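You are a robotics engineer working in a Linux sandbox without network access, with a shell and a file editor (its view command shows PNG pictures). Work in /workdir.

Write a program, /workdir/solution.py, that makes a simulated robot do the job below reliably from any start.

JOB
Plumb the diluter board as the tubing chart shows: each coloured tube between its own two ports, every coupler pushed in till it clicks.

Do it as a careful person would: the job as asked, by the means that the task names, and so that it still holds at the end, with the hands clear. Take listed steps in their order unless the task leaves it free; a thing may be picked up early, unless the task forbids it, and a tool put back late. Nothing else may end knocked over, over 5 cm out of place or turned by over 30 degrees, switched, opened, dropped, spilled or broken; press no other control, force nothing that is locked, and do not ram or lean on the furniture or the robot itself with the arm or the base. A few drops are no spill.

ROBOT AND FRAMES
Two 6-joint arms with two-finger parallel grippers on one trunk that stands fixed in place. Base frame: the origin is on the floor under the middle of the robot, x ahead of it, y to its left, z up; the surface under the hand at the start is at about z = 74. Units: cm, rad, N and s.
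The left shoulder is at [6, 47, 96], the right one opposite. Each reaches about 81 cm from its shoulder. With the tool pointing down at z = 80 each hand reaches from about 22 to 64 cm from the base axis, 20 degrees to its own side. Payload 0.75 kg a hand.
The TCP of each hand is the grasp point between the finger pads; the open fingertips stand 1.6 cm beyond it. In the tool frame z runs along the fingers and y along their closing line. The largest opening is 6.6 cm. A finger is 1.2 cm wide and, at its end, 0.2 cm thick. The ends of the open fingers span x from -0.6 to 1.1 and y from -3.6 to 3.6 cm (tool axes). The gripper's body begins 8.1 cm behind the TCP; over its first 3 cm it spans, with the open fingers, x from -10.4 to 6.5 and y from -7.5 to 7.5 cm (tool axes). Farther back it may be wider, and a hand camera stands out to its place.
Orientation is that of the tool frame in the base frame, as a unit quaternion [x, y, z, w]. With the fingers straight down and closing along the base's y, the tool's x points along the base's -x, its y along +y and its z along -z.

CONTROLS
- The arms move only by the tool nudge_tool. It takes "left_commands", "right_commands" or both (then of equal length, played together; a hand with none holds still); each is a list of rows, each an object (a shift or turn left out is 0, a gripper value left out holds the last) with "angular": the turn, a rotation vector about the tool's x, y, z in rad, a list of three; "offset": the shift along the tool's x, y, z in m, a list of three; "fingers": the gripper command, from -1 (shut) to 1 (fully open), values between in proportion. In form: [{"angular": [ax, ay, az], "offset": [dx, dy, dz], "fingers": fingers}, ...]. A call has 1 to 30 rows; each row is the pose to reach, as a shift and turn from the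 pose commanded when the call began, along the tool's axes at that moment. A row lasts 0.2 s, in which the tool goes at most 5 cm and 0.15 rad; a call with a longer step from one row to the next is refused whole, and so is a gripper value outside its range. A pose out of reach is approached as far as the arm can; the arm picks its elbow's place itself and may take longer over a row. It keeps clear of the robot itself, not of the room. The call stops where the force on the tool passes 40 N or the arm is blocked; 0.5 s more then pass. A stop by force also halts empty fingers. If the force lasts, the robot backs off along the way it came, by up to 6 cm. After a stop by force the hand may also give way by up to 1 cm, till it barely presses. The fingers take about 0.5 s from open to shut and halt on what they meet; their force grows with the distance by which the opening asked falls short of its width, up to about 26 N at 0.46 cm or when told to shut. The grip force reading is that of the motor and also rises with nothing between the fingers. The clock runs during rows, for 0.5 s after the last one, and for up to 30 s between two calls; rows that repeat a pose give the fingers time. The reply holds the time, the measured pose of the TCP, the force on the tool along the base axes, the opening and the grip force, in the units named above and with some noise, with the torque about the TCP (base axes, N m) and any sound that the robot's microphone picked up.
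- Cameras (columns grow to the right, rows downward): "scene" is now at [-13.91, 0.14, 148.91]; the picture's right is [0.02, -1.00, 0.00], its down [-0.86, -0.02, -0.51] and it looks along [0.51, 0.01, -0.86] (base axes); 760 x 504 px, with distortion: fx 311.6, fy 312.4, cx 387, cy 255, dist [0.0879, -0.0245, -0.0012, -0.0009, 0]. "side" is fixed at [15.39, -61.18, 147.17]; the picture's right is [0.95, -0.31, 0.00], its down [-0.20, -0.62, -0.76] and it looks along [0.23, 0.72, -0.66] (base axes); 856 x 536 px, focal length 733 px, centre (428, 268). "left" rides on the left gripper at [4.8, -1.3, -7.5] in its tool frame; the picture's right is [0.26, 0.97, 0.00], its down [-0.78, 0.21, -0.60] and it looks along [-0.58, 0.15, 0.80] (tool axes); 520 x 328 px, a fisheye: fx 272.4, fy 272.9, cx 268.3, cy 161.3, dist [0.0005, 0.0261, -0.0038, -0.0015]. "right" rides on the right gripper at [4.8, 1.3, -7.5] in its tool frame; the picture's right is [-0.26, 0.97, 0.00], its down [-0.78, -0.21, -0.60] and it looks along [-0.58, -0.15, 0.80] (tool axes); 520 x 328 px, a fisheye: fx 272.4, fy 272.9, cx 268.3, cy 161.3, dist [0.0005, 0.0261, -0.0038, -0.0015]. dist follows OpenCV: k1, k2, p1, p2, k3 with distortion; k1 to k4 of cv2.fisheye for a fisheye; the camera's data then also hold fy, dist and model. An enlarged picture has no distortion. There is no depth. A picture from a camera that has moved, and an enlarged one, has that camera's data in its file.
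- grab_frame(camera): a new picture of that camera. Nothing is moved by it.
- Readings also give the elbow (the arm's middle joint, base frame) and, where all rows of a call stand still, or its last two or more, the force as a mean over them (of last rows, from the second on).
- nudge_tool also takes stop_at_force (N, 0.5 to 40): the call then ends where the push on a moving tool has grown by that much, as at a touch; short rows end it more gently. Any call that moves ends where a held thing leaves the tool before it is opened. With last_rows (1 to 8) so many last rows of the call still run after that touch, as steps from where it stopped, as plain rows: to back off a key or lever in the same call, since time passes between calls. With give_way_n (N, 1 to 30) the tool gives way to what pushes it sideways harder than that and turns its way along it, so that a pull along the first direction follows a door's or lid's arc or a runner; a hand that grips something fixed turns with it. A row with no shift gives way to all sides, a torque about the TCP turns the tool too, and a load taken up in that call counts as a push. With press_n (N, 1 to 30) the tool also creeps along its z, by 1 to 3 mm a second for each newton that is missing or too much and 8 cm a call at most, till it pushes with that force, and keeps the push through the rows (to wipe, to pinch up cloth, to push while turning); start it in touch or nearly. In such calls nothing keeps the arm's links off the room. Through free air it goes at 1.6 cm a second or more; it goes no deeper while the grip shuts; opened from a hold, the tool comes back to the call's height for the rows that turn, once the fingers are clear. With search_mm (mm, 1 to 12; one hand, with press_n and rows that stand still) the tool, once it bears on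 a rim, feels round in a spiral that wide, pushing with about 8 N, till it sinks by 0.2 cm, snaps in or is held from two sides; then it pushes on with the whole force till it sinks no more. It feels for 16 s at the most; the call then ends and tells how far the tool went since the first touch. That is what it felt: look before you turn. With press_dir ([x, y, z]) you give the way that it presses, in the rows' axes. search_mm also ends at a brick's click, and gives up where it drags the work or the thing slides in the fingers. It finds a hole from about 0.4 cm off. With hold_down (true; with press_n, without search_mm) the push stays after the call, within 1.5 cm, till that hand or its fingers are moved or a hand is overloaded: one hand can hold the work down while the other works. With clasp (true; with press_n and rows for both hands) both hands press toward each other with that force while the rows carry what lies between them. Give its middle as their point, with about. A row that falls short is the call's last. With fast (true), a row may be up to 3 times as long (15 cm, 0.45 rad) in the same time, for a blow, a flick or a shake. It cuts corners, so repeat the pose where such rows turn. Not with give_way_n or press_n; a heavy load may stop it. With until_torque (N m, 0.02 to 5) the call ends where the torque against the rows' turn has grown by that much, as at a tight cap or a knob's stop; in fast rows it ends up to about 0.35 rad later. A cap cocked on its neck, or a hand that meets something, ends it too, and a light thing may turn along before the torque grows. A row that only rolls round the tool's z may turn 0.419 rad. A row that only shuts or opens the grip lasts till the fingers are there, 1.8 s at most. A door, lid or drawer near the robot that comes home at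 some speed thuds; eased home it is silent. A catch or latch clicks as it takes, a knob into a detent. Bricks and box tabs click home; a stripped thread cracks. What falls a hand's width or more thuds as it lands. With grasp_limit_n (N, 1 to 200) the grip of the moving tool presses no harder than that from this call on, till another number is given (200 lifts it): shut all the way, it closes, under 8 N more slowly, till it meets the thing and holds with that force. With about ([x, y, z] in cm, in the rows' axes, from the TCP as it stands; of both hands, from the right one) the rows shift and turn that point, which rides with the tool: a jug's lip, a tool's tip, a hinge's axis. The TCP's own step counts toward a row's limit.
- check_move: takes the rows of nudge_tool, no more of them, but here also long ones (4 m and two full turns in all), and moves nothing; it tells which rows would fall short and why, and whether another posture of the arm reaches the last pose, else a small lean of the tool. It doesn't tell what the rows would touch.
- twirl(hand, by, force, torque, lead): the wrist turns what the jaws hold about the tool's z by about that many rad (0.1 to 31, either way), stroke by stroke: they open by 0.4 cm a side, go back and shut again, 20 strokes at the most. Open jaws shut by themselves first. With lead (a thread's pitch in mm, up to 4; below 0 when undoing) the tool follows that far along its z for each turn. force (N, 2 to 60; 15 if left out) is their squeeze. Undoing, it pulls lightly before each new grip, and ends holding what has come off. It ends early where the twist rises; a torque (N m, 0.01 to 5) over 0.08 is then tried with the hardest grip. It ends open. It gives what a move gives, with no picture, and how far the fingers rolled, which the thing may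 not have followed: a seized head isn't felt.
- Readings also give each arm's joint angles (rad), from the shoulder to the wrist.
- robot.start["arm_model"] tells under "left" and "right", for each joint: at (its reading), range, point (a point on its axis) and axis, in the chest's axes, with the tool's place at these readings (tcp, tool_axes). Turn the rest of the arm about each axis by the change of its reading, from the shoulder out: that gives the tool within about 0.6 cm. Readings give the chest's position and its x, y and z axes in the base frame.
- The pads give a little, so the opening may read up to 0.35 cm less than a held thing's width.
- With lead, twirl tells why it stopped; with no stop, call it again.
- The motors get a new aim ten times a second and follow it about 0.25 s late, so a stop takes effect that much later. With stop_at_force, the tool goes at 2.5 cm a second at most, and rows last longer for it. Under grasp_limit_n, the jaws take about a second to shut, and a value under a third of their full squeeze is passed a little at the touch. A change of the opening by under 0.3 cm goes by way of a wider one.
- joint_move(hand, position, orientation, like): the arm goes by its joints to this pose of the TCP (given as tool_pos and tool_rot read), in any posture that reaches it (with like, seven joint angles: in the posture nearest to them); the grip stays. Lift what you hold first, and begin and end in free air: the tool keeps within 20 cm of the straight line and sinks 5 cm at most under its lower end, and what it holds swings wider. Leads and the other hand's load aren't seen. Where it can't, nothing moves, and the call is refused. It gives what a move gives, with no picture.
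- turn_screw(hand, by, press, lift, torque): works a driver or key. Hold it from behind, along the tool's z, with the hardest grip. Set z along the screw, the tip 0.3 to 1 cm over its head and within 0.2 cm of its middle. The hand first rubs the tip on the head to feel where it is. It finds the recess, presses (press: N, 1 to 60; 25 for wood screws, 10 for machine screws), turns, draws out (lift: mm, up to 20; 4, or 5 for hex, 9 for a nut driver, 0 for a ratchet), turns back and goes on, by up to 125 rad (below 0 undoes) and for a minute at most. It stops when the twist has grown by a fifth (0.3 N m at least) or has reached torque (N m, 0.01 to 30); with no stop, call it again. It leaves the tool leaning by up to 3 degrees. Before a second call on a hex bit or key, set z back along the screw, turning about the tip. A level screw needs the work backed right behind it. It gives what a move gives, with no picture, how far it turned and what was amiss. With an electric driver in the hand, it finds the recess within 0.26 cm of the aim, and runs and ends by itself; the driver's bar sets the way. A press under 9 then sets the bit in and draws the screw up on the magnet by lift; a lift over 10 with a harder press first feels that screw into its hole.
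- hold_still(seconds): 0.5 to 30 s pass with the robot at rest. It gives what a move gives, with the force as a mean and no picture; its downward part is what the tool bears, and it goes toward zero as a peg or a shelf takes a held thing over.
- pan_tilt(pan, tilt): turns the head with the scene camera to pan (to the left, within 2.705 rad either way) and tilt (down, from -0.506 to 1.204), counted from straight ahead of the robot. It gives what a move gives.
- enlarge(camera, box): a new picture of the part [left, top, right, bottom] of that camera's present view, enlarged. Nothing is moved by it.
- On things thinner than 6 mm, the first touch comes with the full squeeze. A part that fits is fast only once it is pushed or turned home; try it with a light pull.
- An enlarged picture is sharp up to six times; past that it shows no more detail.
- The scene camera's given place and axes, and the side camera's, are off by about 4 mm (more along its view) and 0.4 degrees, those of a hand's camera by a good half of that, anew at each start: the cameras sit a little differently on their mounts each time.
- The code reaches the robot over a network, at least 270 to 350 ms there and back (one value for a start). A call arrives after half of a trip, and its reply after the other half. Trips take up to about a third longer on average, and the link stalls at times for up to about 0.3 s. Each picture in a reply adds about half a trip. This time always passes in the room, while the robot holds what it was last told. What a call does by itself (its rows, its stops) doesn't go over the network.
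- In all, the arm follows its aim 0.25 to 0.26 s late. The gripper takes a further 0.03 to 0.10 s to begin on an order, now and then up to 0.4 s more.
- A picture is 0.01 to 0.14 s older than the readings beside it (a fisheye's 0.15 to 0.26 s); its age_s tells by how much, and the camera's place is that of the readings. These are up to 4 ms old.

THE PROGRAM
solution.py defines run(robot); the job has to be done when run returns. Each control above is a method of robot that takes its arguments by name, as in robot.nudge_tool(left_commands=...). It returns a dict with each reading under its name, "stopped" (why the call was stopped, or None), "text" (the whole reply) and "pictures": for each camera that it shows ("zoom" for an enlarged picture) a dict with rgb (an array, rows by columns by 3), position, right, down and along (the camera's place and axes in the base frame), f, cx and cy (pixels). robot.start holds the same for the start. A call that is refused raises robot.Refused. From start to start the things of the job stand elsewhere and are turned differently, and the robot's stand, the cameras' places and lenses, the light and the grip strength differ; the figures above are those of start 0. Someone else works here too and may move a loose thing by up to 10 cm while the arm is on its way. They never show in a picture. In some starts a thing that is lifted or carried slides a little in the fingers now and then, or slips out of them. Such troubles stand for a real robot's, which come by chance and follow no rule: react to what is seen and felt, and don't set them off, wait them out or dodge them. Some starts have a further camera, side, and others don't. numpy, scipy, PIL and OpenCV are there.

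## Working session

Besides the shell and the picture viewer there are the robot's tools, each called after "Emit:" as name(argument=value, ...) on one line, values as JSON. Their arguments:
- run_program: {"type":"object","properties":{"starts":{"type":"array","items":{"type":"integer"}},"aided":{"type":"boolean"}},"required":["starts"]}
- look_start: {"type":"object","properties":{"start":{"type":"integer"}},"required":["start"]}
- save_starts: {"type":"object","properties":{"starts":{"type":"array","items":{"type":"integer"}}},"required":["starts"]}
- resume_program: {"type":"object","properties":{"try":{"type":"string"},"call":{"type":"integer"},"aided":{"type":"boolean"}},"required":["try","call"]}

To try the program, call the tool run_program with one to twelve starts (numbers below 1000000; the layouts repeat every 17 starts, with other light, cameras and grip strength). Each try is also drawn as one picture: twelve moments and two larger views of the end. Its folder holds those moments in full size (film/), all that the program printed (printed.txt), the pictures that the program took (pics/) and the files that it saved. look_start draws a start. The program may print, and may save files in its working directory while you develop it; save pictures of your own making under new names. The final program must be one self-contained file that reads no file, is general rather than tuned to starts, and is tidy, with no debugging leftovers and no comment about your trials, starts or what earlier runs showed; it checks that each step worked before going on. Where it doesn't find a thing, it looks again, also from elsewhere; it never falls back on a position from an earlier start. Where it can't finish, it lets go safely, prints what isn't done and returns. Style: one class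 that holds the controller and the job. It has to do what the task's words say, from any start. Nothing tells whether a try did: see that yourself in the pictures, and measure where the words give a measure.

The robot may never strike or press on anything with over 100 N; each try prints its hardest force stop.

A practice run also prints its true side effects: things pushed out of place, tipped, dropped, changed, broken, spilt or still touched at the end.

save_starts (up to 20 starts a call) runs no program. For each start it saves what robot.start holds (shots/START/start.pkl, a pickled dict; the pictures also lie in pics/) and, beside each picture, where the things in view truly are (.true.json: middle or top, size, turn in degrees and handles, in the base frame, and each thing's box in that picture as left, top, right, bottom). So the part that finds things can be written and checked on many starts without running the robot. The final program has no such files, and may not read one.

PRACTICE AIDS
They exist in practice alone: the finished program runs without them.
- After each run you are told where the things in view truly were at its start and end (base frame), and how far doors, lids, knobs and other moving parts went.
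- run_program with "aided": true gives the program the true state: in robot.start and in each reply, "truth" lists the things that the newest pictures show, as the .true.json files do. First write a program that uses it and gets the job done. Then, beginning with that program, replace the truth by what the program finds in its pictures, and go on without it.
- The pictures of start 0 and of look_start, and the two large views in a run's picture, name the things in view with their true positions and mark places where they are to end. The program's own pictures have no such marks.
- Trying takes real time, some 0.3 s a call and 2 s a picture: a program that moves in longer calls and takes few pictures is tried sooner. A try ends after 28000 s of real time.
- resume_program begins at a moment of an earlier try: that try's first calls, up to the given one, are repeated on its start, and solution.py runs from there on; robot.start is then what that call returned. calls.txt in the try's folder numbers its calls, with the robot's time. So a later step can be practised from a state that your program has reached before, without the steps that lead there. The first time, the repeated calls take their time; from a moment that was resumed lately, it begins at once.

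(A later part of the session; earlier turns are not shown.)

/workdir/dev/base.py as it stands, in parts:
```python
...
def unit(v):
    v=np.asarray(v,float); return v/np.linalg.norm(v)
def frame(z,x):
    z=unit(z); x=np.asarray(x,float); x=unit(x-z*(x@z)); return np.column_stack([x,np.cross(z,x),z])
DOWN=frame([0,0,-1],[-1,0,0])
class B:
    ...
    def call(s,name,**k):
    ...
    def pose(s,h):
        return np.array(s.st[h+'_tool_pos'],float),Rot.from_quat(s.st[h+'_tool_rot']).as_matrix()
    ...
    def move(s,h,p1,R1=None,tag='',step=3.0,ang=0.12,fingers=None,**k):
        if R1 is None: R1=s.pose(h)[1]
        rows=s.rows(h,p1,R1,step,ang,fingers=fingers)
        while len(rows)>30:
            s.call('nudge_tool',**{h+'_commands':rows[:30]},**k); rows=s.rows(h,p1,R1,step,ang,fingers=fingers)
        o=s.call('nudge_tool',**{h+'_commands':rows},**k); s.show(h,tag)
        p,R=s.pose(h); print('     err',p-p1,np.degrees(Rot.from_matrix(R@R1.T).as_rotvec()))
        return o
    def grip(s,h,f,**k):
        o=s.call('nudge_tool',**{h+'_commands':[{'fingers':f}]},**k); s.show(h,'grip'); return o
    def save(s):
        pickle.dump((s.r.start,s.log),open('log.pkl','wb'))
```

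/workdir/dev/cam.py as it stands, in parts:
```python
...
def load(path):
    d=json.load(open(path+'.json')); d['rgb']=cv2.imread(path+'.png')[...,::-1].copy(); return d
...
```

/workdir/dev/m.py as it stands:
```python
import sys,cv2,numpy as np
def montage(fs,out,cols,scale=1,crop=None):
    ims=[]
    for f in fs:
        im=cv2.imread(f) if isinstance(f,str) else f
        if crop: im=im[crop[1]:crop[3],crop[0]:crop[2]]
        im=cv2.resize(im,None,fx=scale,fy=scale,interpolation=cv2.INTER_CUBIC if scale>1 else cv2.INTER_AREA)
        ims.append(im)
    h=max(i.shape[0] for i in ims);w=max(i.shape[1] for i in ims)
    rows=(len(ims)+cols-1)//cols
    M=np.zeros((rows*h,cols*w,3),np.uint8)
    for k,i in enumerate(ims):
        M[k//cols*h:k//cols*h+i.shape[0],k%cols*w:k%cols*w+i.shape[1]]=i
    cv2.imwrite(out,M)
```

View /workdir/view/a.png

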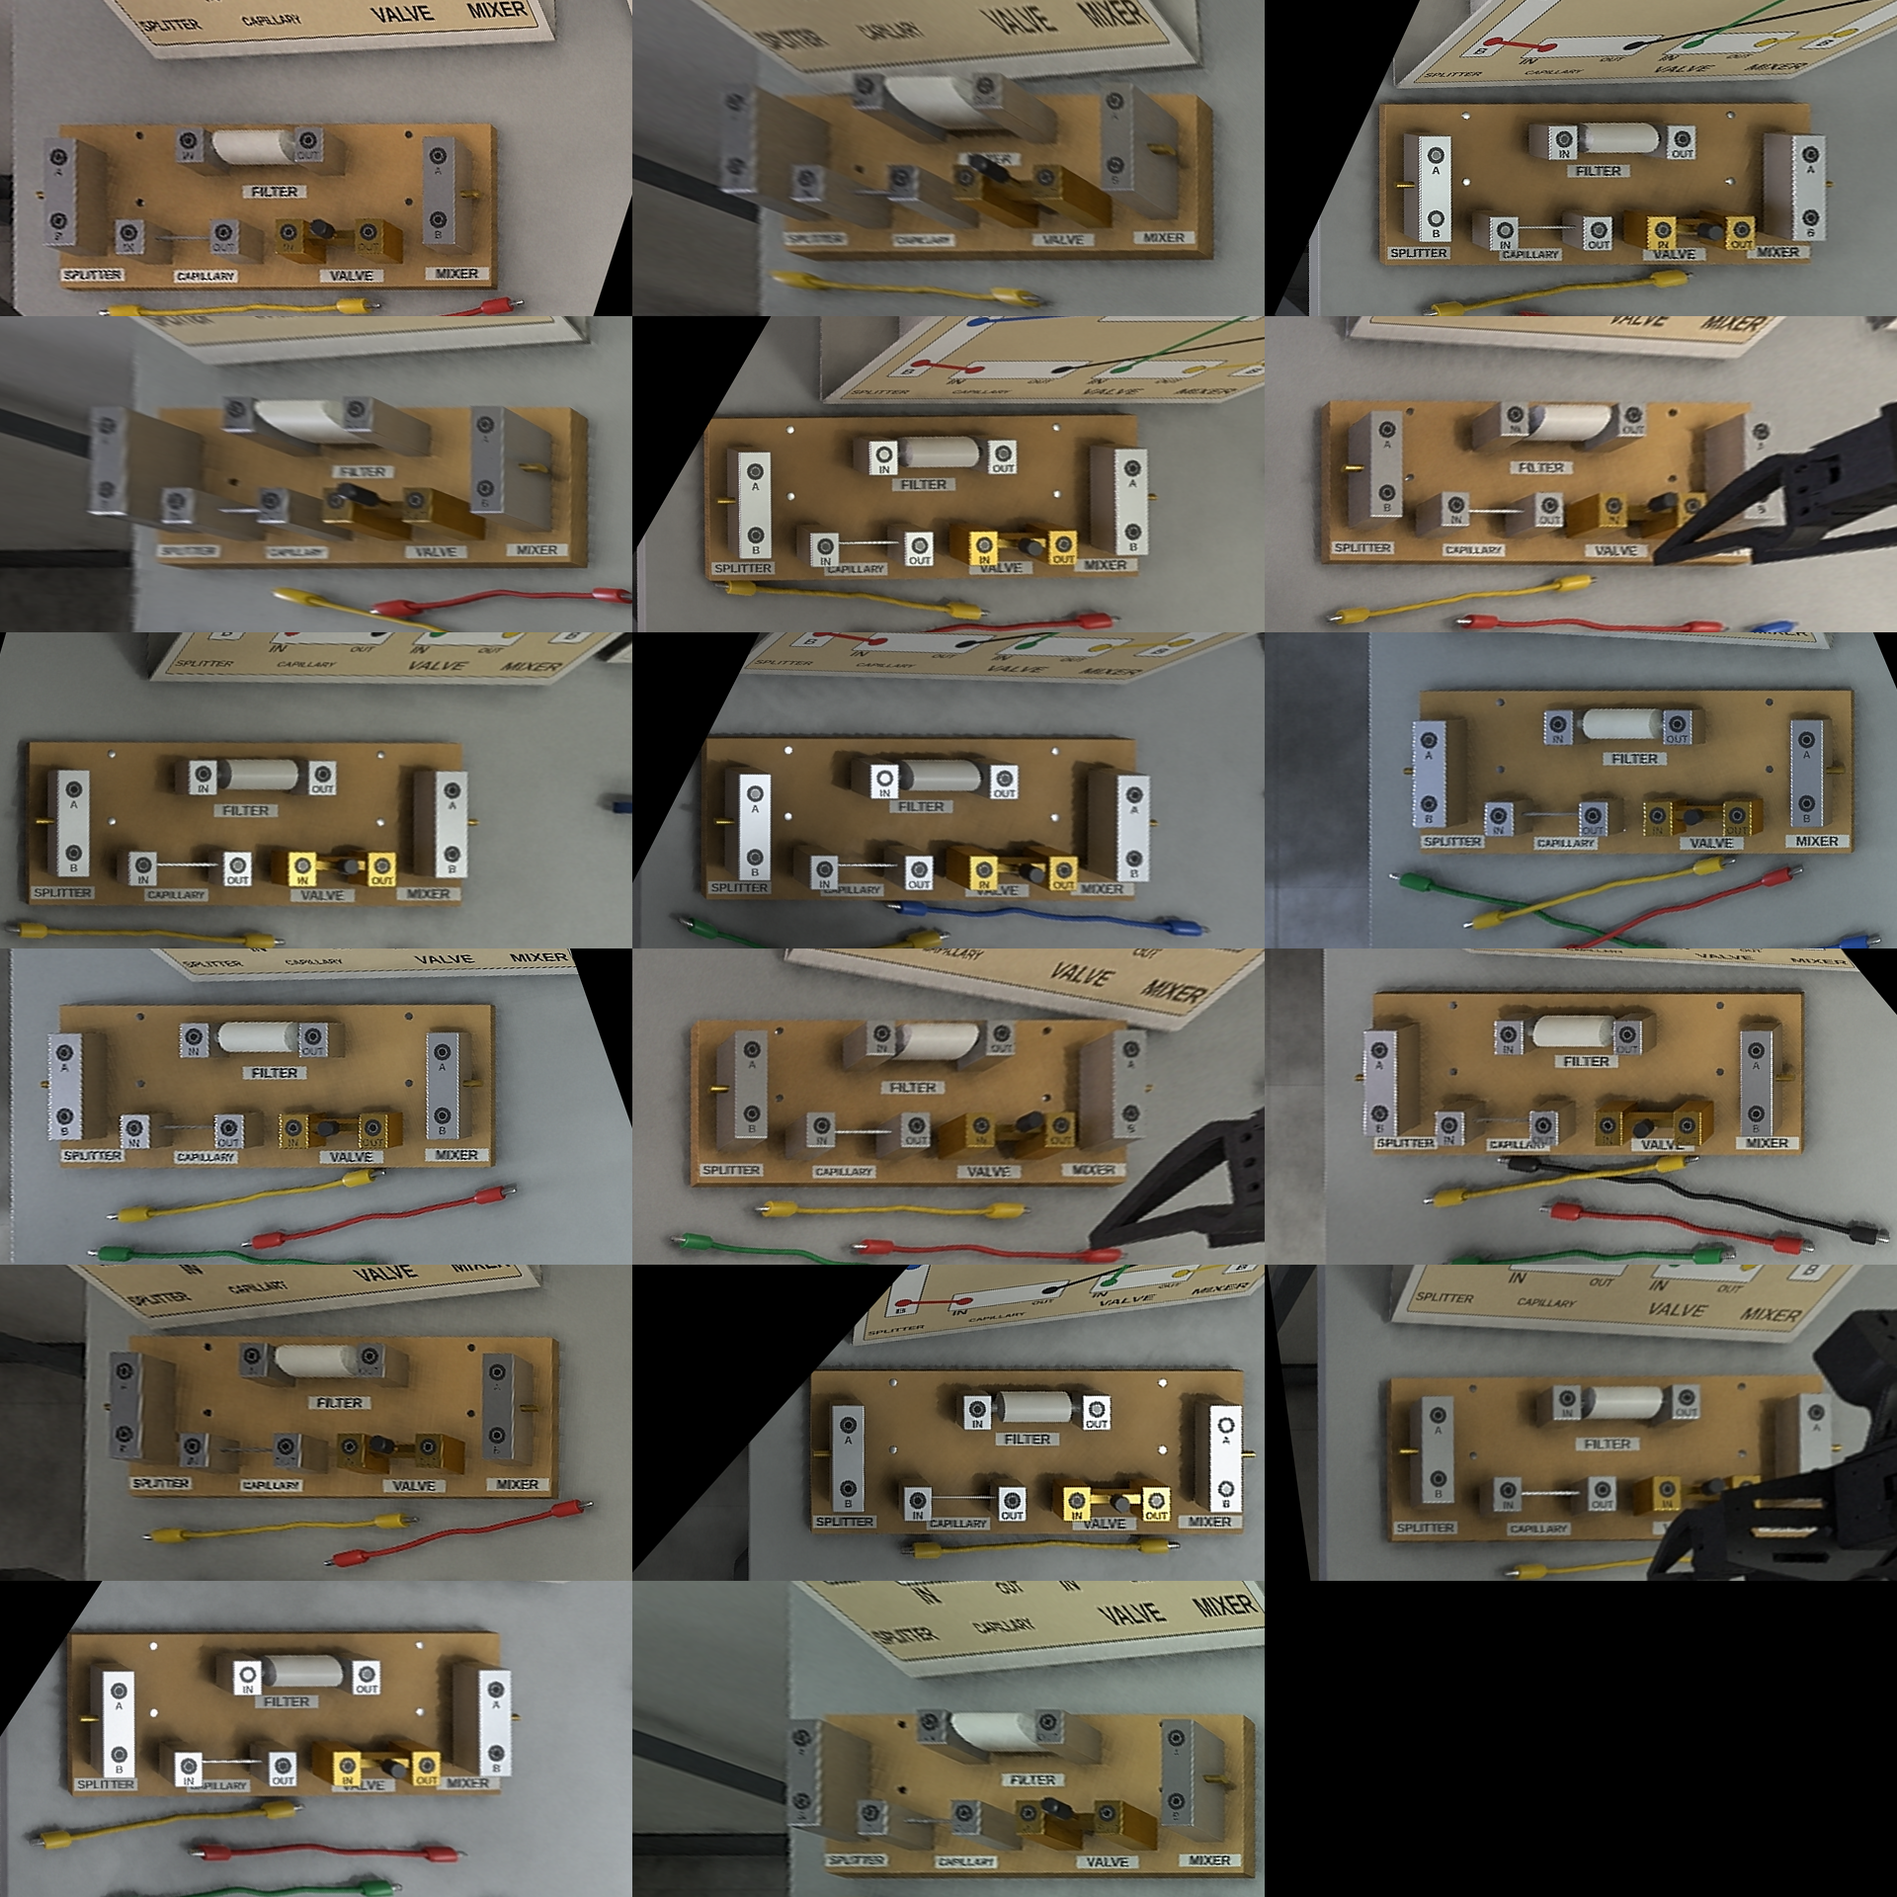

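```bash
cd /workdir; cat >> dev/base.py <<'E'
UP=np.array([0,0,1.])
def pickR(s,t):
    s=unit(s); t=np.radians(t)
    return frame(np.sin(t)*s-np.cos(t)*UP, np.cos(t)*s+np.sin(t)*UP)
def insR(az,a):
    az=np.radians(az);a=np.radians(a);h=np.array([np.cos(az),np.sin(az),0])
    return frame(np.sin(a)*h-np.cos(a)*UP,-np.cos(a)*h-np.sin(a)*UP)
def truth(b,name,o=None):
    return [t for t in (o or b.last).get('truth',[]) if t['name']==name]
def ptruth(b,name):
    for t in truth(b,name): print('    T',t['name'],t['centre'],t.get('yaw'),t.get('tilt'),t.get('foot_top_z'))
def fopen(w): return w/3.3-1
E
cat > dev/e2.py <<'E'
def run(robot):
    b=B(robot)
    b.move('right',[20,-30,100],DOWN)
    b.call('pan_tilt',pan=0.3,tilt=0.9)
    c=np.array([34.0,28.8,74.75]); s=unit(c-[30.6,2,74.75]); c=c-0.6*s
    R=pickR(s,33)
    p=c-R[:,2]*0.8
    b.move('left',p+[0,0,10],R,fingers=fopen(3.6))
    b.move('left',p+[0,0,4],R)
    b.move('left',p+[0,0,4],R)
    b.call('grab_frame',camera='left'); b.call('grab_frame',camera='side')
    b.call('enlarge',camera='scene',box=[280,200,480,333])
    b.move('left',p+[0,0,0.2],R,step=1)
    b.call('grab_frame',camera='left'); 
    b.call('enlarge',camera='scene',box=[280,200,480,333]); ptruth(b,'green coupler')
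    b.grip('left',-1)
    b.call('grab_frame',camera='left'); ptruth(b,'green coupler')
    b.move('left',p+[0,0,8],R); ptruth(b,'green coupler')
    b.call('enlarge',camera='scene',box=[280,200,480,333]); ptruth(b,'green coupler')
    R2=insR(-75,57)
    b.move('left',[35,18,92],R2)
    b.call('grab_frame',camera='scene'); ptruth(b,'green coupler')
    b.call('grab_frame',camera='side')
    R3=insR(-10,57)
    b.move('left',[44,18,88],R3)
    b.call('grab_frame',camera='scene'); ptruth(b,'green coupler')
    b.call('grab_frame',camera='left')
    b.move('left',[45.5,18,83.5],R3)
    b.call('grab_frame',camera='left'); ptruth(b,'green coupler')
    b.call('enlarge',camera='left',box=[170,20,370,220])
    b.call('grab_frame',camera='scene'); ptruth(b,'green coupler')
    b.call('grab_frame',camera='side')
    b.save()
E
cat dev/base.py dev/e2.py > solution.py
```

```text
(no output)
```

Emit:
run_program(starts=[0], aided=true)

```text
start 0: the program ran to its end; ended at 30 s after 26 calls; force stops 0; side effects: dil green tube a is still touched; picture: runs/003_start0/film.png
truly, at the start (base frame, cm): black tube middle [24.9, 11.6, 74.3]; black coupler middle [25.8, 30.6, 74.7], turned -3.0 degrees; black coupler middle [23.7, -7.3, 74.7], turned -3.0 degrees; blue tube middle [28.3, 4.3, 74.3]; blue coupler middle [27.8, 19.3, 74.7], turned 1.0 degrees; blue coupler middle [28.6, -10.7, 74.7], turned 1.0 degrees; green tube middle [32.4, 15.4, 74.4]; green coupler middle [34.0, 28.8, 74.7], turned -7.0 degrees; green coupler middle [30.6, 2.0, 74.7], turned -7.0 degrees; red tube middle [38.2, -5.2, 74.4]; red coupler middle [35.9, 7.1, 74.7], turned 10.0 degrees; red coupler middle [40.4, -17.5, 74.7], turned 10.0 degrees; yellow tube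 middle [40.1, 10.0, 74.4]; yellow coupler middle [39.7, 22.5, 74.7], turned 1.0 degrees; yellow coupler middle [40.3, -2.5, 74.7], turned 1.0 degrees
truly, at the end (base frame, cm): black tube middle [24.9, 11.6, 74.3]; black coupler middle [25.8, 30.6, 74.7], turned -3.0 degrees; black coupler middle [23.7, -7.3, 74.7], turned -3.0 degrees; blue tube middle [28.3, 4.3, 74.3]; blue coupler middle [27.8, 19.3, 74.7], turned 1.0 degrees; blue coupler middle [28.6, -10.7, 74.7], turned 1.0 degrees; green tube middle [45.4, 12.8, 89.8]; green coupler middle [40.8, 17.7, 90.1], turned -19.0 degrees; green coupler middle [49.0, 8.9, 78.5], turned -29.0 degrees; red tube middle [38.2, -5.2, 74.4]; red coupler middle [35.9, 7.1, 74.7], turned 10.0 degrees; red coupler middle [40.4, -17.5, 74.7], turned 10.0 degrees; yellow tube middle [40.1, 10.0, 74.4]; yellow coupler middle [39.7, 22.5, 74.7], turned 1.0 degrees; yellow coupler middle [40.3, -2.5, 74.7], turned 1.0 degrees; thumb nut middle [41.7, -47.8, 82.8], turned -90.0 degrees
0.54 -0.84] x=[0.11 0.83 0.55] F=[1.7, -2.9, -0.2] w=3.6 ff=0.1 q=[0.846, 0.539, 0.0, 1.895, -0.466, 1.155, -0.567] stop=None pics=[]
     err [ 0.02  0.11 -0.31] [ 0.1   0.02 -0.29]
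[9]  t=13.8 left p=[33.56 28.26 75.91] z=[ 0.06  0.55 -0.83] x=[0.1  0.82 0.56] F=[-2.7, 3.1, 3.0] w=3.6 ff=0.1 q=[0.846, 0.623, 0.0, 1.897, -0.482, 1.098, -0.52] stop=None pics=[]
     err [-0.31  0.49  0.29] [0.87 0.38 0.34]
    T green coupler [34.0, 28.8, 74.7] -7.0 90 [73.7, 75.7]
    T green coupler [30.6, 2.0, 74.7] -7.0 90 [73.7, 75.7]
[12] grip t=16.2 left p=[33.62 28.17 75.87] z=[ 0.06  0.55 -0.83] x=[0.1  0.83 0.55] F=[-3.5, 3.5, 2.5] w=1.28 ff=25.2 q=[0.846, 0.625, 0.0, 1.895, -0.482, 1.093, -0.52] stop=None pics=[]
    T green coupler [33.7, 28.8, 74.7] -5.0 90 [73.7, 75.7]
    T green coupler [30.6, 1.9, 74.7] -7.0 90 [73.7, 75.7]
[14]  t=18.1 left p=[33.73 28.05 82.5 ] z=[ 0.06  0.55 -0.83] x=[0.11 0.82 0.56] F=[-0.1, 0.9, -3.6] w=1.28 ff=25.8 q=[0.846, 0.463, 0.0, 1.887, -0.449, 1.25, -0.609] stop=None pics=[]
     err [-0.14  0.28 -0.92] [0.8  0.55 0.05]
    T green coupler [33.7, 28.6, 81.4] -5.0 90 [80.4, 82.4]
    T green coupler [30.7, 2.7, 74.8] -37.0 76 [73.3, 76.3]
    T green coupler [33.7, 28.6, 81.4] -5.0 90 [80.4, 82.4]
    T green coupler [30.7, 2.7, 74.8] -38.0 76 [73.3, 76.3]
[16]  t=22.2 left p=[35.11 17.72 93.15] z=[ 0.23 -0.82 -0.53] x=[-0.11  0.52 -0.85] F=[-0.1, -1.4, 2.2] w=1.28 ff=25.9 q=[0.485, 0.047, 0.0, 2.344, 1.67, 0.67, -2.244] stop=None pics=[]
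     err [ 0.11 -0.28  1.15] [-0.63 -1.68 -0.54]
    T green coupler [35.8, 16.5, 93.2] -53.0 3 [91.1, 95.4]
    T green coupler [37.5, 3.0, 83.9] -67.0 15 [81.7, 86.2]
[19]  t=25.3 left p=[39.28 18.45 90.1 ] z=[ 0.62 -0.56 -0.55] x=[-0.42  0.36 -0.83] F=[-3.0, 3.8, 0.4] w=1.28 ff=26.0 q=[0.693, 0.112, 0.0, 2.389, 3.033, 0.349, -3.053] stop=None pics=[]
     err [-4.72  0.45  2.1 ] [ -0.31   0.63 -31.82]
    T green coupler [40.7, 17.7, 90.1] -19.0 1 [88.0, 92.2]
    T green coupler [49.1, 9.2, 78.6] -26.0 10 [76.4, 80.8]
[22]  t=27.3 left p=[39.31 18.43 90.1 ] z=[ 0.62 -0.56 -0.55] x=[-0.42  0.36 -0.83] F=[-3.7, 2.7, 0.0] w=1.28 ff=26.7 q=[0.693, 0.112, 0.0, 2.389, 3.035, 0.347, -3.054] stop=None pics=[]
     err [-6.19  0.43  6.6 ] [ -0.36   0.69 -31.69]
    T green coupler [40.8, 17.7, 90.1] -19.0 1 [88.0, 92.2]
    T green coupler [49.4, 9.1, 78.6] -28.0 11 [76.3, 80.8]
    T green coupler [40.8, 17.7, 90.1] -19.0 1 [88.0, 92.2]
    T green coupler [49.0, 8.8, 78.5] -29.0 11 [76.2, 80.7]
```

```bash
cd /workdir; R=runs/003_start0; head -20 $R/printed.txt; ls $R/pics | grep png | tr '\n' ' '; python3 -c "
import sys,glob;sys.path.insert(0,'dev')
from m import *
fs=sorted(glob.glob('$R/pics/*.png'))[4:]
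montage([f for f in fs if 'left' not in f],'view/a.png',3,0.75)
montage([f for f in fs if 'left' in f],'view/b.png',3,1.1)
import pickle
st,log=pickle.load(open('$R/log.pkl','rb'))
print(log[18][2]['text'])
"
```

```text
[1]  t=2.8 right p=[ 19.94 -29.77 100.  ] z=[ 0.  0. -1.] x=[-1. -0. -0.] F=[2.6, 4.1, 1.2] w=6.6 ff=0.0 q=[0.888, -0.438, 0.0, 2.201, 0.002, 1.375, 0.887] stop=None pics=[]
     err [-0.06  0.23  0.  ] [ 0.23 -0.11  0.11]
[3]  t=8.2 left p=[34.   27.47 85.98] z=[ 0.07  0.53 -0.84] x=[0.09 0.84 0.54] F=[0.6, -1.0, 3.5] w=3.6 ff=0.0 q=[0.848, 0.384, 0.0, 1.862, -0.433, 1.314, -0.635] stop=None pics=[]
     err [ 0.13 -0.3   0.56] [-0.71 -0.62  0.61]
[4]  t=9.6 left p=[34.02 27.63 79.25] z=[ 0.07  0.54 -0.84] x=[0.12 0.83 0.54] F=[0.0, -1.3, 2.2] w=3.6 ff=0.0 q=[0.848, 0.538, 0.0, 1.888, -0.466, 1.157, -0.574] stop=None pics=[]
     err [ 0.15 -0.14 -0.17] [-0.21  0.13 -0.6 ]
[5]  t=10.6 left p=[33.89 27.88 79.11] z=[ 0.07  0.54 -0.84] x=[0.11 0.83 0.55] F=[1.7, -2.9, -0.2] w=3.6 ff=0.1 q=[0.846, 0.539, 0.0, 1.895, -0.466, 1.155, -0.567] stop=None pics=[]
     err [ 0.02  0.11 -0.31] [ 0.1   0.02 -0.29]
[9]  t=13.8 left p=[33.56 28.26 75.91] z=[ 0.06  0.55 -0.83] x=[0.1  0.82 0.56] F=[-2.7, 3.1, 3.0] w=3.6 ff=0.1 q=[0.846, 0.623, 0.0, 1.897, -0.482, 1.098, -0.52] stop=None pics=[]
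     err [-0.31  0.49  0.29] [0.87 0.38 0.34]
    T green coupler [34.0, 28.8, 74.7] -7.0 90 [73.7, 75.7]
    T green coupler [30.6, 2.0, 74.7] -7.0 90 [73.7, 75.7]
[12] grip t=16.2 left p=[33.62 28.17 75.87] z=[ 0.06  0.55 -0.83] x=[0.1  0.83 0.55] F=[-3.5, 3.5, 2.5] w=1.28 ff=25.2 q=[0.846, 0.625, 0.0, 1.895, -0.482, 1.093, -0.52] stop=None pics=[]
    T green coupler [33.7, 28.8, 74.7] -5.0 90 [73.7, 75.7]
    T green coupler [30.6, 1.9, 74.7] -7.0 90 [73.7, 75.7]
[14]  t=18.1 left p=[33.73 28.05 82.5 ] z=[ 0.06  0.55 -0.83] x=[0.11 0.82 0.56] F=[-0.1, 0.9, -3.6] w=1.28 ff=25.8 q=[0.846, 0.463, 0.0, 1.887, -0.449, 1.25, -0.609] stop=None pics=[]
     err [-0.14  0.28 -0.92] [0.8  0.55 0.05]
    T green coupler [33.7, 28.6, 81.4] -5.0 90 [80.4, 82.4]
    T green coupler [30.7, 2.7, 74.8] -37.0 76 [73.3, 76.3]
    T green coupler [33.7, 28.6, 81.4] -5.0 90 [80.4, 82.4]
000_left.png 000_right.png 000_scene.png 000_side.png 007_left.png 008_side.png 009_zoom.png 012_left.png 013_zoom.png 015_left.png 017_zoom.png 020_scene.png 021_side.png 023_scene.png 024_left.png 026_left.png 027_zoom.png 028_scene.png 029_side.png t: 25.3
left_tool_pos: [39.28, 18.45, 90.1]
left_tool_rot: [0.312, 0.823, -0.173, 0.441]
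left_contact_force: [-3.0, 3.8, 0.4]
left_wrist_torque: [-0.05, -0.1, -0.03]
left_grip_width: 1.28
left_finger_force: 26.0
left_joint angles: [0.693, 0.112, 0.0, 2.389, 3.033, 0.349, -3.053]
left_elbow: [13.1, 41.1, 125.22]
left hand out of reach, approached as far as the arm can: row 6 (row 6: joint 4, 6 at its end (1 is at the shoulder); short by 0.9 cm and 0.105 rad)
right_tool_pos: [19.87, -29.92, 99.86]
right_tool_rot: [0.0, 1.0, 0.003, 0.0]
right_contact_force: [1.1, 1.7, -1.1]
right_wrist_torque: [-0.06, -0.01, 0.0]
right_grip_width: 6.6
right_finger_force: 0.1
right_joint angles: [0.885, -0.445, 0.0, 2.21, 0.005, 1.372, 0.883]
right_elbow: [1.2, -52.8, 125.58]
left joints allow a turn about the tool's z of: [0.0, -6.109]
chest position: [0.0, -0.01, 95.99]
chest axes: [[1.0, 0.0, 0.0], [0.0, 1.0, 0.0], [0.0, 0.0, 1.0]]
head pan, tilt: [0.298, 0.902]
```

View /workdir/view/a.png

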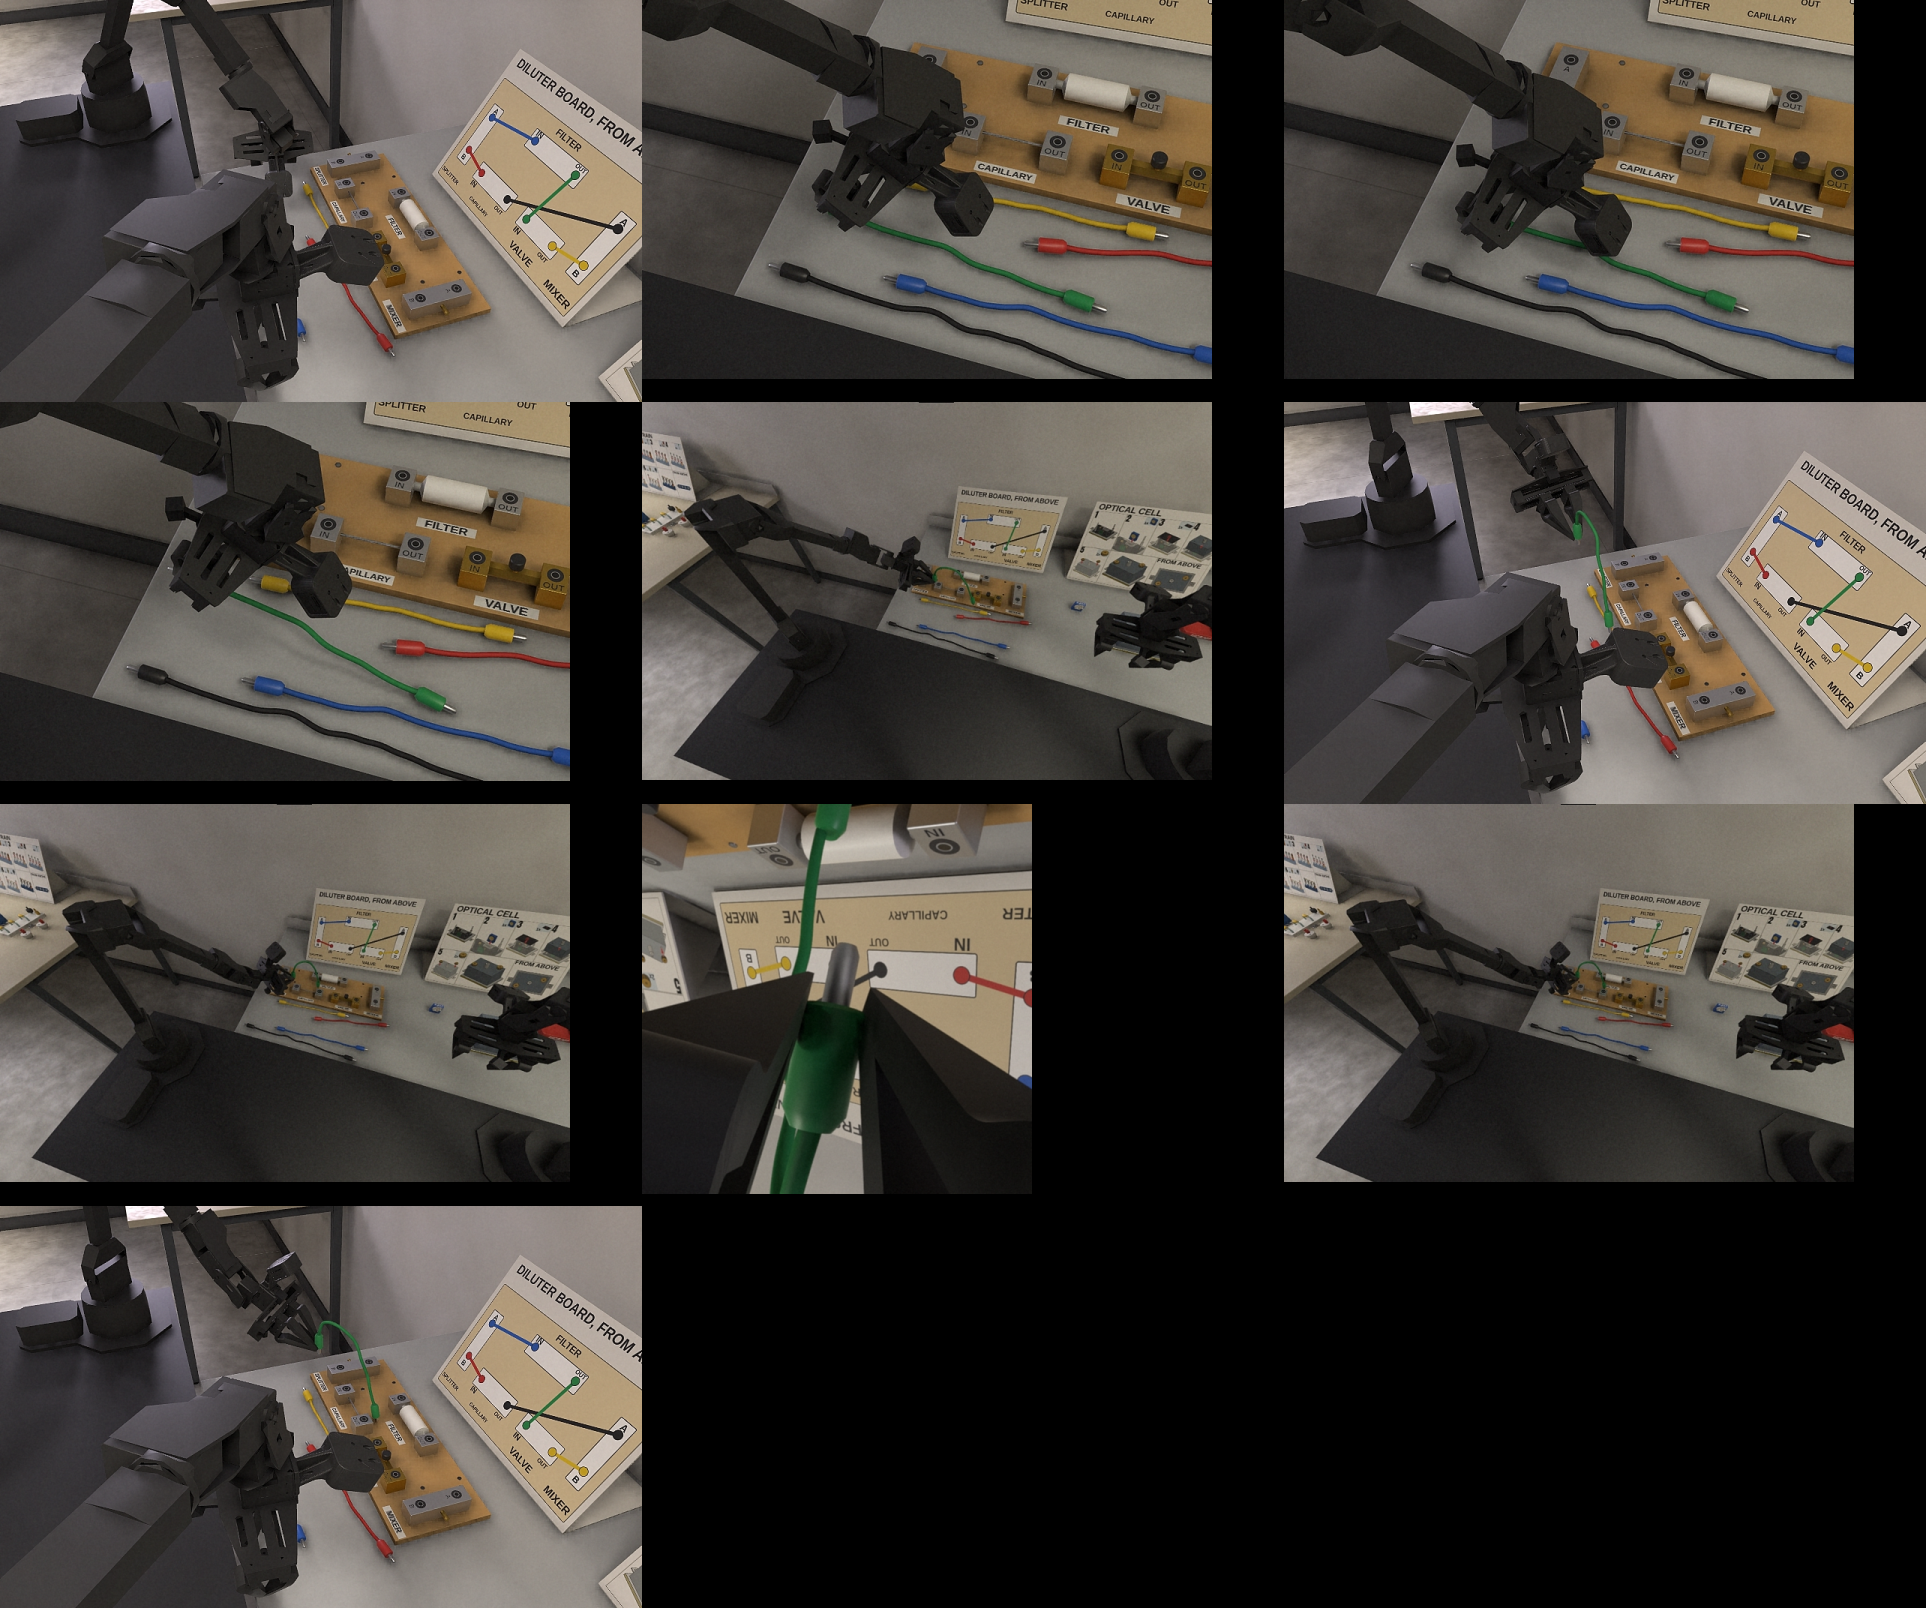

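View /workdir/view/b.png

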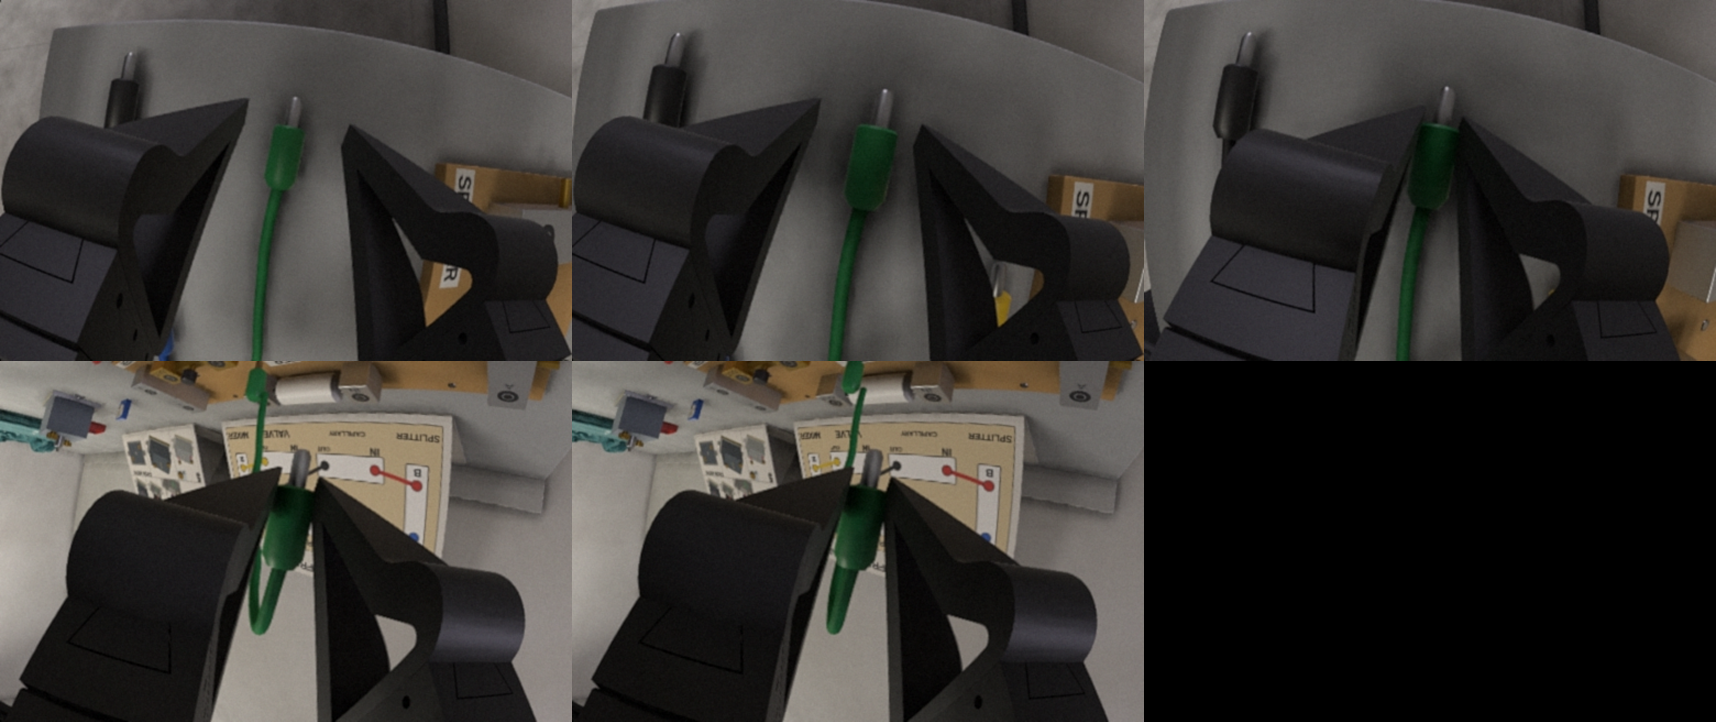

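```bash
cd /workdir; cat > dev/kin.py <<'E'
def rx(a): c,s=np.cos(a),np.sin(a); return np.array([[1,0,0],[0,c,-s],[0,s,c]])
def ry(a): c,s=np.cos(a),np.sin(a); return np.array([[c,0,s],[0,1,0],[-s,0,c]])
def rz(a): c,s=np.cos(a),np.sin(a); return np.array([[c,-s,0],[s,c,0],[0,0,1]])
L1=np.hypot(30,6);OFF=np.arctan2(6,30);L2=30.;L3=20.
T0=np.array([[0,0,1],[0,1,0],[-1,0,0.]])
def fk(h,q):
    m=-1 if h=='left' else 1; S=np.array([6,-47*m,96.])
    q=np.asarray(q,float); q=q[[0,1,3,4,5,6]] if len(q)==7 else q
    A=rz(m*q[0]); E=S+A@ry(q[1]+OFF)@[0,0,L1]
    A=A@ry(q[1]+q[2]-np.pi/2); W=E+A[:,0]*L2
    A=A@rx(m*q[3])@ry(q[4])@rx(m*q[5])
    return W+A[:,0]*L3,A@T0,E,W
def ik(h,p,R):
    m=-1 if h=='left' else 1; S=np.array([6,-47*m,96.])
    W=p-R[:,2]*L3-S; r=np.hypot(W[0],W[1]); d=np.linalg.norm(W)
    if d>L1+L2-0.01: return None
    az=np.arctan2(W[1],W[0]); el=np.arctan2(W[2],r)
    a1=np.arccos((L1**2+d*d-L2**2)/(2*L1*d)); a2=np.arccos((L2**2+d*d-L1**2)/(2*L2*d))
    q1=np.pi/2-el-a1-OFF; pf=a2-el; q2=pf+np.pi/2-q1
    M=(rz(az)@ry(pf)).T@R@T0.T
    q4=np.arccos(np.clip(M[0,0],-1,1)); q3=np.arctan2(M[1,0],-M[2,0]); q5=np.arctan2(M[0,1],M[0,2])
    return np.array([m*az,q1,q2,m*q3,q4,m*q5])
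E
cat dev/base.py dev/kin.py > /tmp/t.py; cat >> /tmp/t.py <<'E'
st,log=pickle.load(open('runs/003_start0/log.pkl','rb'))
np.set_printoptions(precision=3)
for n,k,o in log:
    if n=='nudge_tool':
        for h in ['left','right']:
            p,R,E,W=fk(h,o[h+'_joint angles']); Rm=Rot.from_quat(o[h+'_tool_rot']).as_matrix()
            print(h,p-o[h+'_tool_pos'],np.degrees(Rot.from_matrix(R@Rm.T).as_rotvec()),ik(h,np.array(o[h+'_tool_pos']),Rm)-np.array(o[h+'_joint angles'])[[0,1,3,4,5,6]])
for az in [-20,-36,-50,-65,-80,-100,-120]: print(az,ik('left',np.array([46.2,17.9,80]),insR(az,57)))
E
python3 /tmp/t.py | tail -22
cat > dev/e3.py <<'E'
def run(robot):
    b=B(robot)
    b.move('right',[20,-45,100],DOWN)
    b.call('pan_tilt',pan=0.3,tilt=0.9)
    c=np.array([34.0,28.8,74.75]); s=unit(c-[30.6,2,74.75]); c=c-0.6*s
    R=pickR(s,33)
    p=c-R[:,2]*0.8
    b.move('left',p+[0,0,10],R,fingers=fopen(3.6))
    b.move('left',p+[0,0,4],R)
    b.move('left',p+[0,0,4],R)
    b.move('left',p+[0,0,0.2],R,step=1)
    b.grip('left',-1)
    b.move('left',p+[0,0,8],R)
    R2=insR(-110,57)
    b.move('left',[38,22,88],R2)
    b.call('grab_frame',camera='side'); ptruth(b,'green coupler')
    R3=insR(-95,57)
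    b.move('left',[46.2,19,84],R3)
    b.call('grab_frame',camera='side'); ptruth(b,'green coupler')
    port=np.array([46.1,17.95,78.0])
    for hgt in [3.5,3.0,2.6]:
        t=min(truth(b,'green coupler'),key=lambda t:np.linalg.norm(np.array(t['centre'])-b.pose('left')[0]))
        b.move('left',b.pose('left')[0]+port+[0,0,hgt]-t['centre'],R3)
        b.call('enlarge',camera='left',box=[170,20,370,220]); ptruth(b,'green coupler')
    b.call('enlarge',camera='scene',box=[320,200,440,280])
    b.call('grab_frame',camera='left')
    b.call('grab_frame',camera='side')
    b.save()
E
cat dev/base.py dev/kin.py dev/e3.py > solution.py
```

```text
right [ 0.036 -0.015 -0.055] [-0.078 -0.     0.081] [ 0.001 -0.002 -0.001  0.001  0.001  0.002]
left [ 0.062 -0.043 -0.004] [-0.037  0.031  0.047] [ 0.001 -0.002  0.003 -0.001 -0.001  0.002]
right [ 0.033 -0.008 -0.023] [-0.033 -0.037  0.081] [ 0.001 -0.001 -0.     0.001  0.001  0.002]
left [ 0.05   0.013 -0.027] [ 0.129 -0.005  0.023] [ 0.001 -0.002  0.003  0.001 -0.002 -0.   ]
right [ 0.023  0.027 -0.013] [0.038 0.05  0.059] [ 0.001 -0.001  0.001 -0.001  0.001  0.002]
left [ 0.058 -0.006 -0.081] [ 0.032  0.052 -0.005] [ 0.001 -0.003  0.003  0.    -0.     0.001]
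right [-0.01  -0.003 -0.062] [-0.051  0.123  0.059] [ 0.001 -0.002 -0.001 -0.001  0.     0.002]
left [ 0.04   0.019 -0.016] [0.195 0.046 0.049] [ 0.001 -0.003  0.003  0.001 -0.003  0.   ]
right [ 0.     0.007 -0.052] [-0.051  0.123  0.059] [ 0.001 -0.002 -0.    -0.001  0.     0.002]
left [ 0.035 -0.049 -0.029] [ 0.149 -0.034 -0.054] [-0.002 -0.002  0.003  0.003  0.002 -0.003]
right [0.005 0.021 0.012] [0.038 0.05  0.059] [ 0.001 -0.001  0.001 -0.001 -0.     0.002]
left [ 0.043 -0.084 -0.015] [-0.005 -0.045 -0.086] [-0.001 -0.003  0.003  0.001 -0.001 -0.   ]
right [0.005 0.031 0.012] [0.038 0.05  0.059] [ 0.    -0.001  0.001 -0.001 -0.     0.002]
left [ 0.008 -0.038 -0.048] [ 0.088 -0.022 -0.148] [ 0.    -0.002  0.001  0.004 -0.    -0.001]
right [ 0.014  0.042 -0.017] [0.082 0.014 0.058] [ 0.    -0.001  0.    -0.001  0.002  0.002]
-20 [ 0.763  0.566  2.14  -2.516  0.614  2.843]
-36 [ 0.626  0.553  2.178  3.138  0.583 -3.14 ]
-50 [ 0.505  0.563  2.148  2.584  0.607 -2.875]
-65 [ 0.397  0.599  2.056  2.051  0.689 -2.624]
-80 [ 0.325  0.657  1.911  1.628  0.829 -2.439]
-100 [ 0.284  0.767  1.655  1.236  1.082 -2.305]
-120 [ 0.291  0.909  1.339  0.982  1.378 -2.259]
```

Emit:
run_program(starts=[0], aided=true)

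```text
start 0: the program ran to its end; ended at 28 s after 21 calls; force stops 0; side effects: dil green tube a is still touched; picture: runs/004_start0/film.png
truly, at the start (base frame, cm): black tube middle [24.9, 11.6, 74.3]; black coupler middle [25.8, 30.6, 74.7], turned -3.0 degrees; black coupler middle [23.7, -7.3, 74.7], turned -3.0 degrees; blue tube middle [28.3, 4.3, 74.3]; blue coupler middle [27.8, 19.3, 74.7], turned 1.0 degrees; blue coupler middle [28.6, -10.7, 74.7], turned 1.0 degrees; green tube middle [32.4, 15.4, 74.4]; green coupler middle [34.0, 28.8, 74.7], turned -7.0 degrees; green coupler middle [30.6, 2.0, 74.7], turned -7.0 degrees; red tube middle [38.2, -5.2, 74.4]; red coupler middle [35.9, 7.1, 74.7], turned 10.0 degrees; red coupler middle [40.4, -17.5, 74.7], turned 10.0 degrees; yellow tube middle [40.1, 10.0, 74.4]; yellow coupler middle [39.7, 22.5, 74.7], turned 1.0 degrees; yellow coupler middle [40.3, -2.5, 74.7], turned 1.0 degrees
truly, at the end (base frame, cm): black tube middle [24.9, 11.6, 74.3]; black coupler middle [25.8, 30.6, 74.7], turned -3.0 degrees; black coupler middle [23.7, -7.3, 74.7], turned -3.0 degrees; blue tube middle [28.3, 4.3, 74.3]; blue coupler middle [27.8, 19.3, 74.7], turned 1.0 degrees; blue coupler middle [28.6, -10.7, 74.7], turned 1.0 degrees; green tube middle [42.8, 10.8, 83.7]; green coupler middle [46.1, 17.9, 80.5], turned -72.0 degrees; green coupler middle [36.7, 3.7, 75.8], turned -103.0 degrees; red tube middle [38.2, -5.2, 74.4]; red coupler middle [35.9, 7.1, 74.7], turned 11.0 degrees; red coupler middle [40.4, -17.5, 74.7], turned 10.0 degrees; yellow tube middle [40.1, 10.0, 74.4]; yellow coupler middle [39.7, 22.5, 74.7], turned 1.0 degrees; yellow coupler middle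 [40.3, -2.5, 74.7], turned 1.0 degrees; thumb nut middle [41.7, -47.8, 82.8], turned -90.0 degrees
0.572] stop=None pics=[]
     err [-0.11  0.18 -0.4 ] [ 0.38  0.51 -0.56]
[6]  t=13.0 left p=[33.78 27.99 76.02] z=[ 0.07  0.54 -0.84] x=[0.11 0.83 0.54] F=[-1.2, 1.6, 2.8] w=3.6 ff=0.0 q=[0.845, 0.613, 0.0, 1.901, -0.482, 1.08, -0.525] stop=None pics=[]
     err [-0.09  0.22  0.4 ] [-0.24 -0.03 -0.05]
[7] grip t=14.3 left p=[33.77 28.03 75.97] z=[ 0.07  0.54 -0.84] x=[0.1  0.83 0.54] F=[-1.4, 1.4, 3.0] w=1.28 ff=25.8 q=[0.845, 0.616, 0.0, 1.901, -0.483, 1.08, -0.518] stop=None pics=[]
[8]  t=15.7 left p=[33.74 28.17 82.49] z=[ 0.06  0.55 -0.83] x=[0.11 0.82 0.56] F=[-0.7, 1.0, -2.7] w=1.28 ff=26.1 q=[0.845, 0.463, 0.0, 1.888, -0.45, 1.25, -0.607] stop=None pics=[]
     err [-0.13  0.4  -0.93] [0.9  0.56 0.31]
[9]  t=19.3 left p=[37.74 21.8  88.71] z=[-0.29 -0.79 -0.54] x=[ 0.2   0.51 -0.84] F=[-5.6, 1.1, 0.8] w=1.28 ff=25.9 q=[0.246, 0.419, 0.0, 1.948, 1.084, 1.237, -2.323] stop=None pics=[]
     err [-0.26 -0.2   0.71] [-0.26 -0.43 -0.33]
    T green coupler [37.6, 20.5, 88.6] -88.0 2 [86.5, 90.7]
    T green coupler [34.3, 7.9, 78.7] -77.0 12 [76.5, 81.0]
[11]  t=21.5 left p=[46.14 19.09 84.18] z=[-0.08 -0.84 -0.53] x=[ 0.05  0.53 -0.85] F=[-5.7, 1.5, 1.9] w=1.28 ff=25.7 q=[0.26, 0.634, 0.0, 1.749, 1.258, 1.066, -2.251] stop=None pics=[]
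     err [-0.06  0.09  0.18] [-0.73  0.25 -0.38]
    T green coupler [46.4, 17.8, 84.0] -73.0 2 [81.9, 86.2]
    T green coupler [36.6, 5.1, 76.4] -106.0 31 [74.1, 78.7]
[13]  t=23.0 left p=[46.29 19.15 81.88] z=[-0.07 -0.84 -0.55] x=[ 0.05  0.54 -0.84] F=[-1.0, 0.7, 1.7] w=1.28 ff=25.9 q=[0.262, 0.684, 0.0, 1.745, 1.283, 1.035, -2.304] stop=None pics=[]
     err [ 0.45 -0.09  0.2 ] [ 0.01 -0.31  0.01]
    T green coupler [46.6, 17.8, 81.7] -72.0 1 [79.6, 83.8]
    T green coupler [36.7, 3.7, 75.8] -103.0 37 [73.5, 78.1]
[15]  t=24.8 left p=[46.07 19.18 81.36] z=[-0.06 -0.84 -0.54] x=[ 0.05  0.54 -0.84] F=[1.4, -0.7, 1.7] w=1.28 ff=25.7 q=[0.264, 0.689, 0.0, 1.761, 1.302, 1.025, -2.334] stop=None pics=[]
     err [ 0.28 -0.12  0.18] [-0.11 -0.63  0.27]
    T green coupler [46.3, 17.9, 81.1] -72.0 1 [79.0, 83.3]
    T green coupler [36.7, 3.7, 75.8] -103.0 37 [73.5, 78.1]
[17]  t=26.3 left p=[45.87 19.22 80.7 ] z=[-0.07 -0.84 -0.55] x=[ 0.04  0.54 -0.84] F=[-0.6, -0.1, 1.9] w=1.28 ff=25.8 q=[0.264, 0.703, 0.0, 1.763, 1.304, 1.023, -2.332] stop=None pics=[]
     err [-0.   -0.01 -0.16] [0.11 0.2  0.46]
    T green coupler [46.1, 17.9, 80.5] -72.0 1 [78.4, 82.6]
    T green coupler [36.7, 3.7, 75.8] -103.0 37 [73.5, 78.1]
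```

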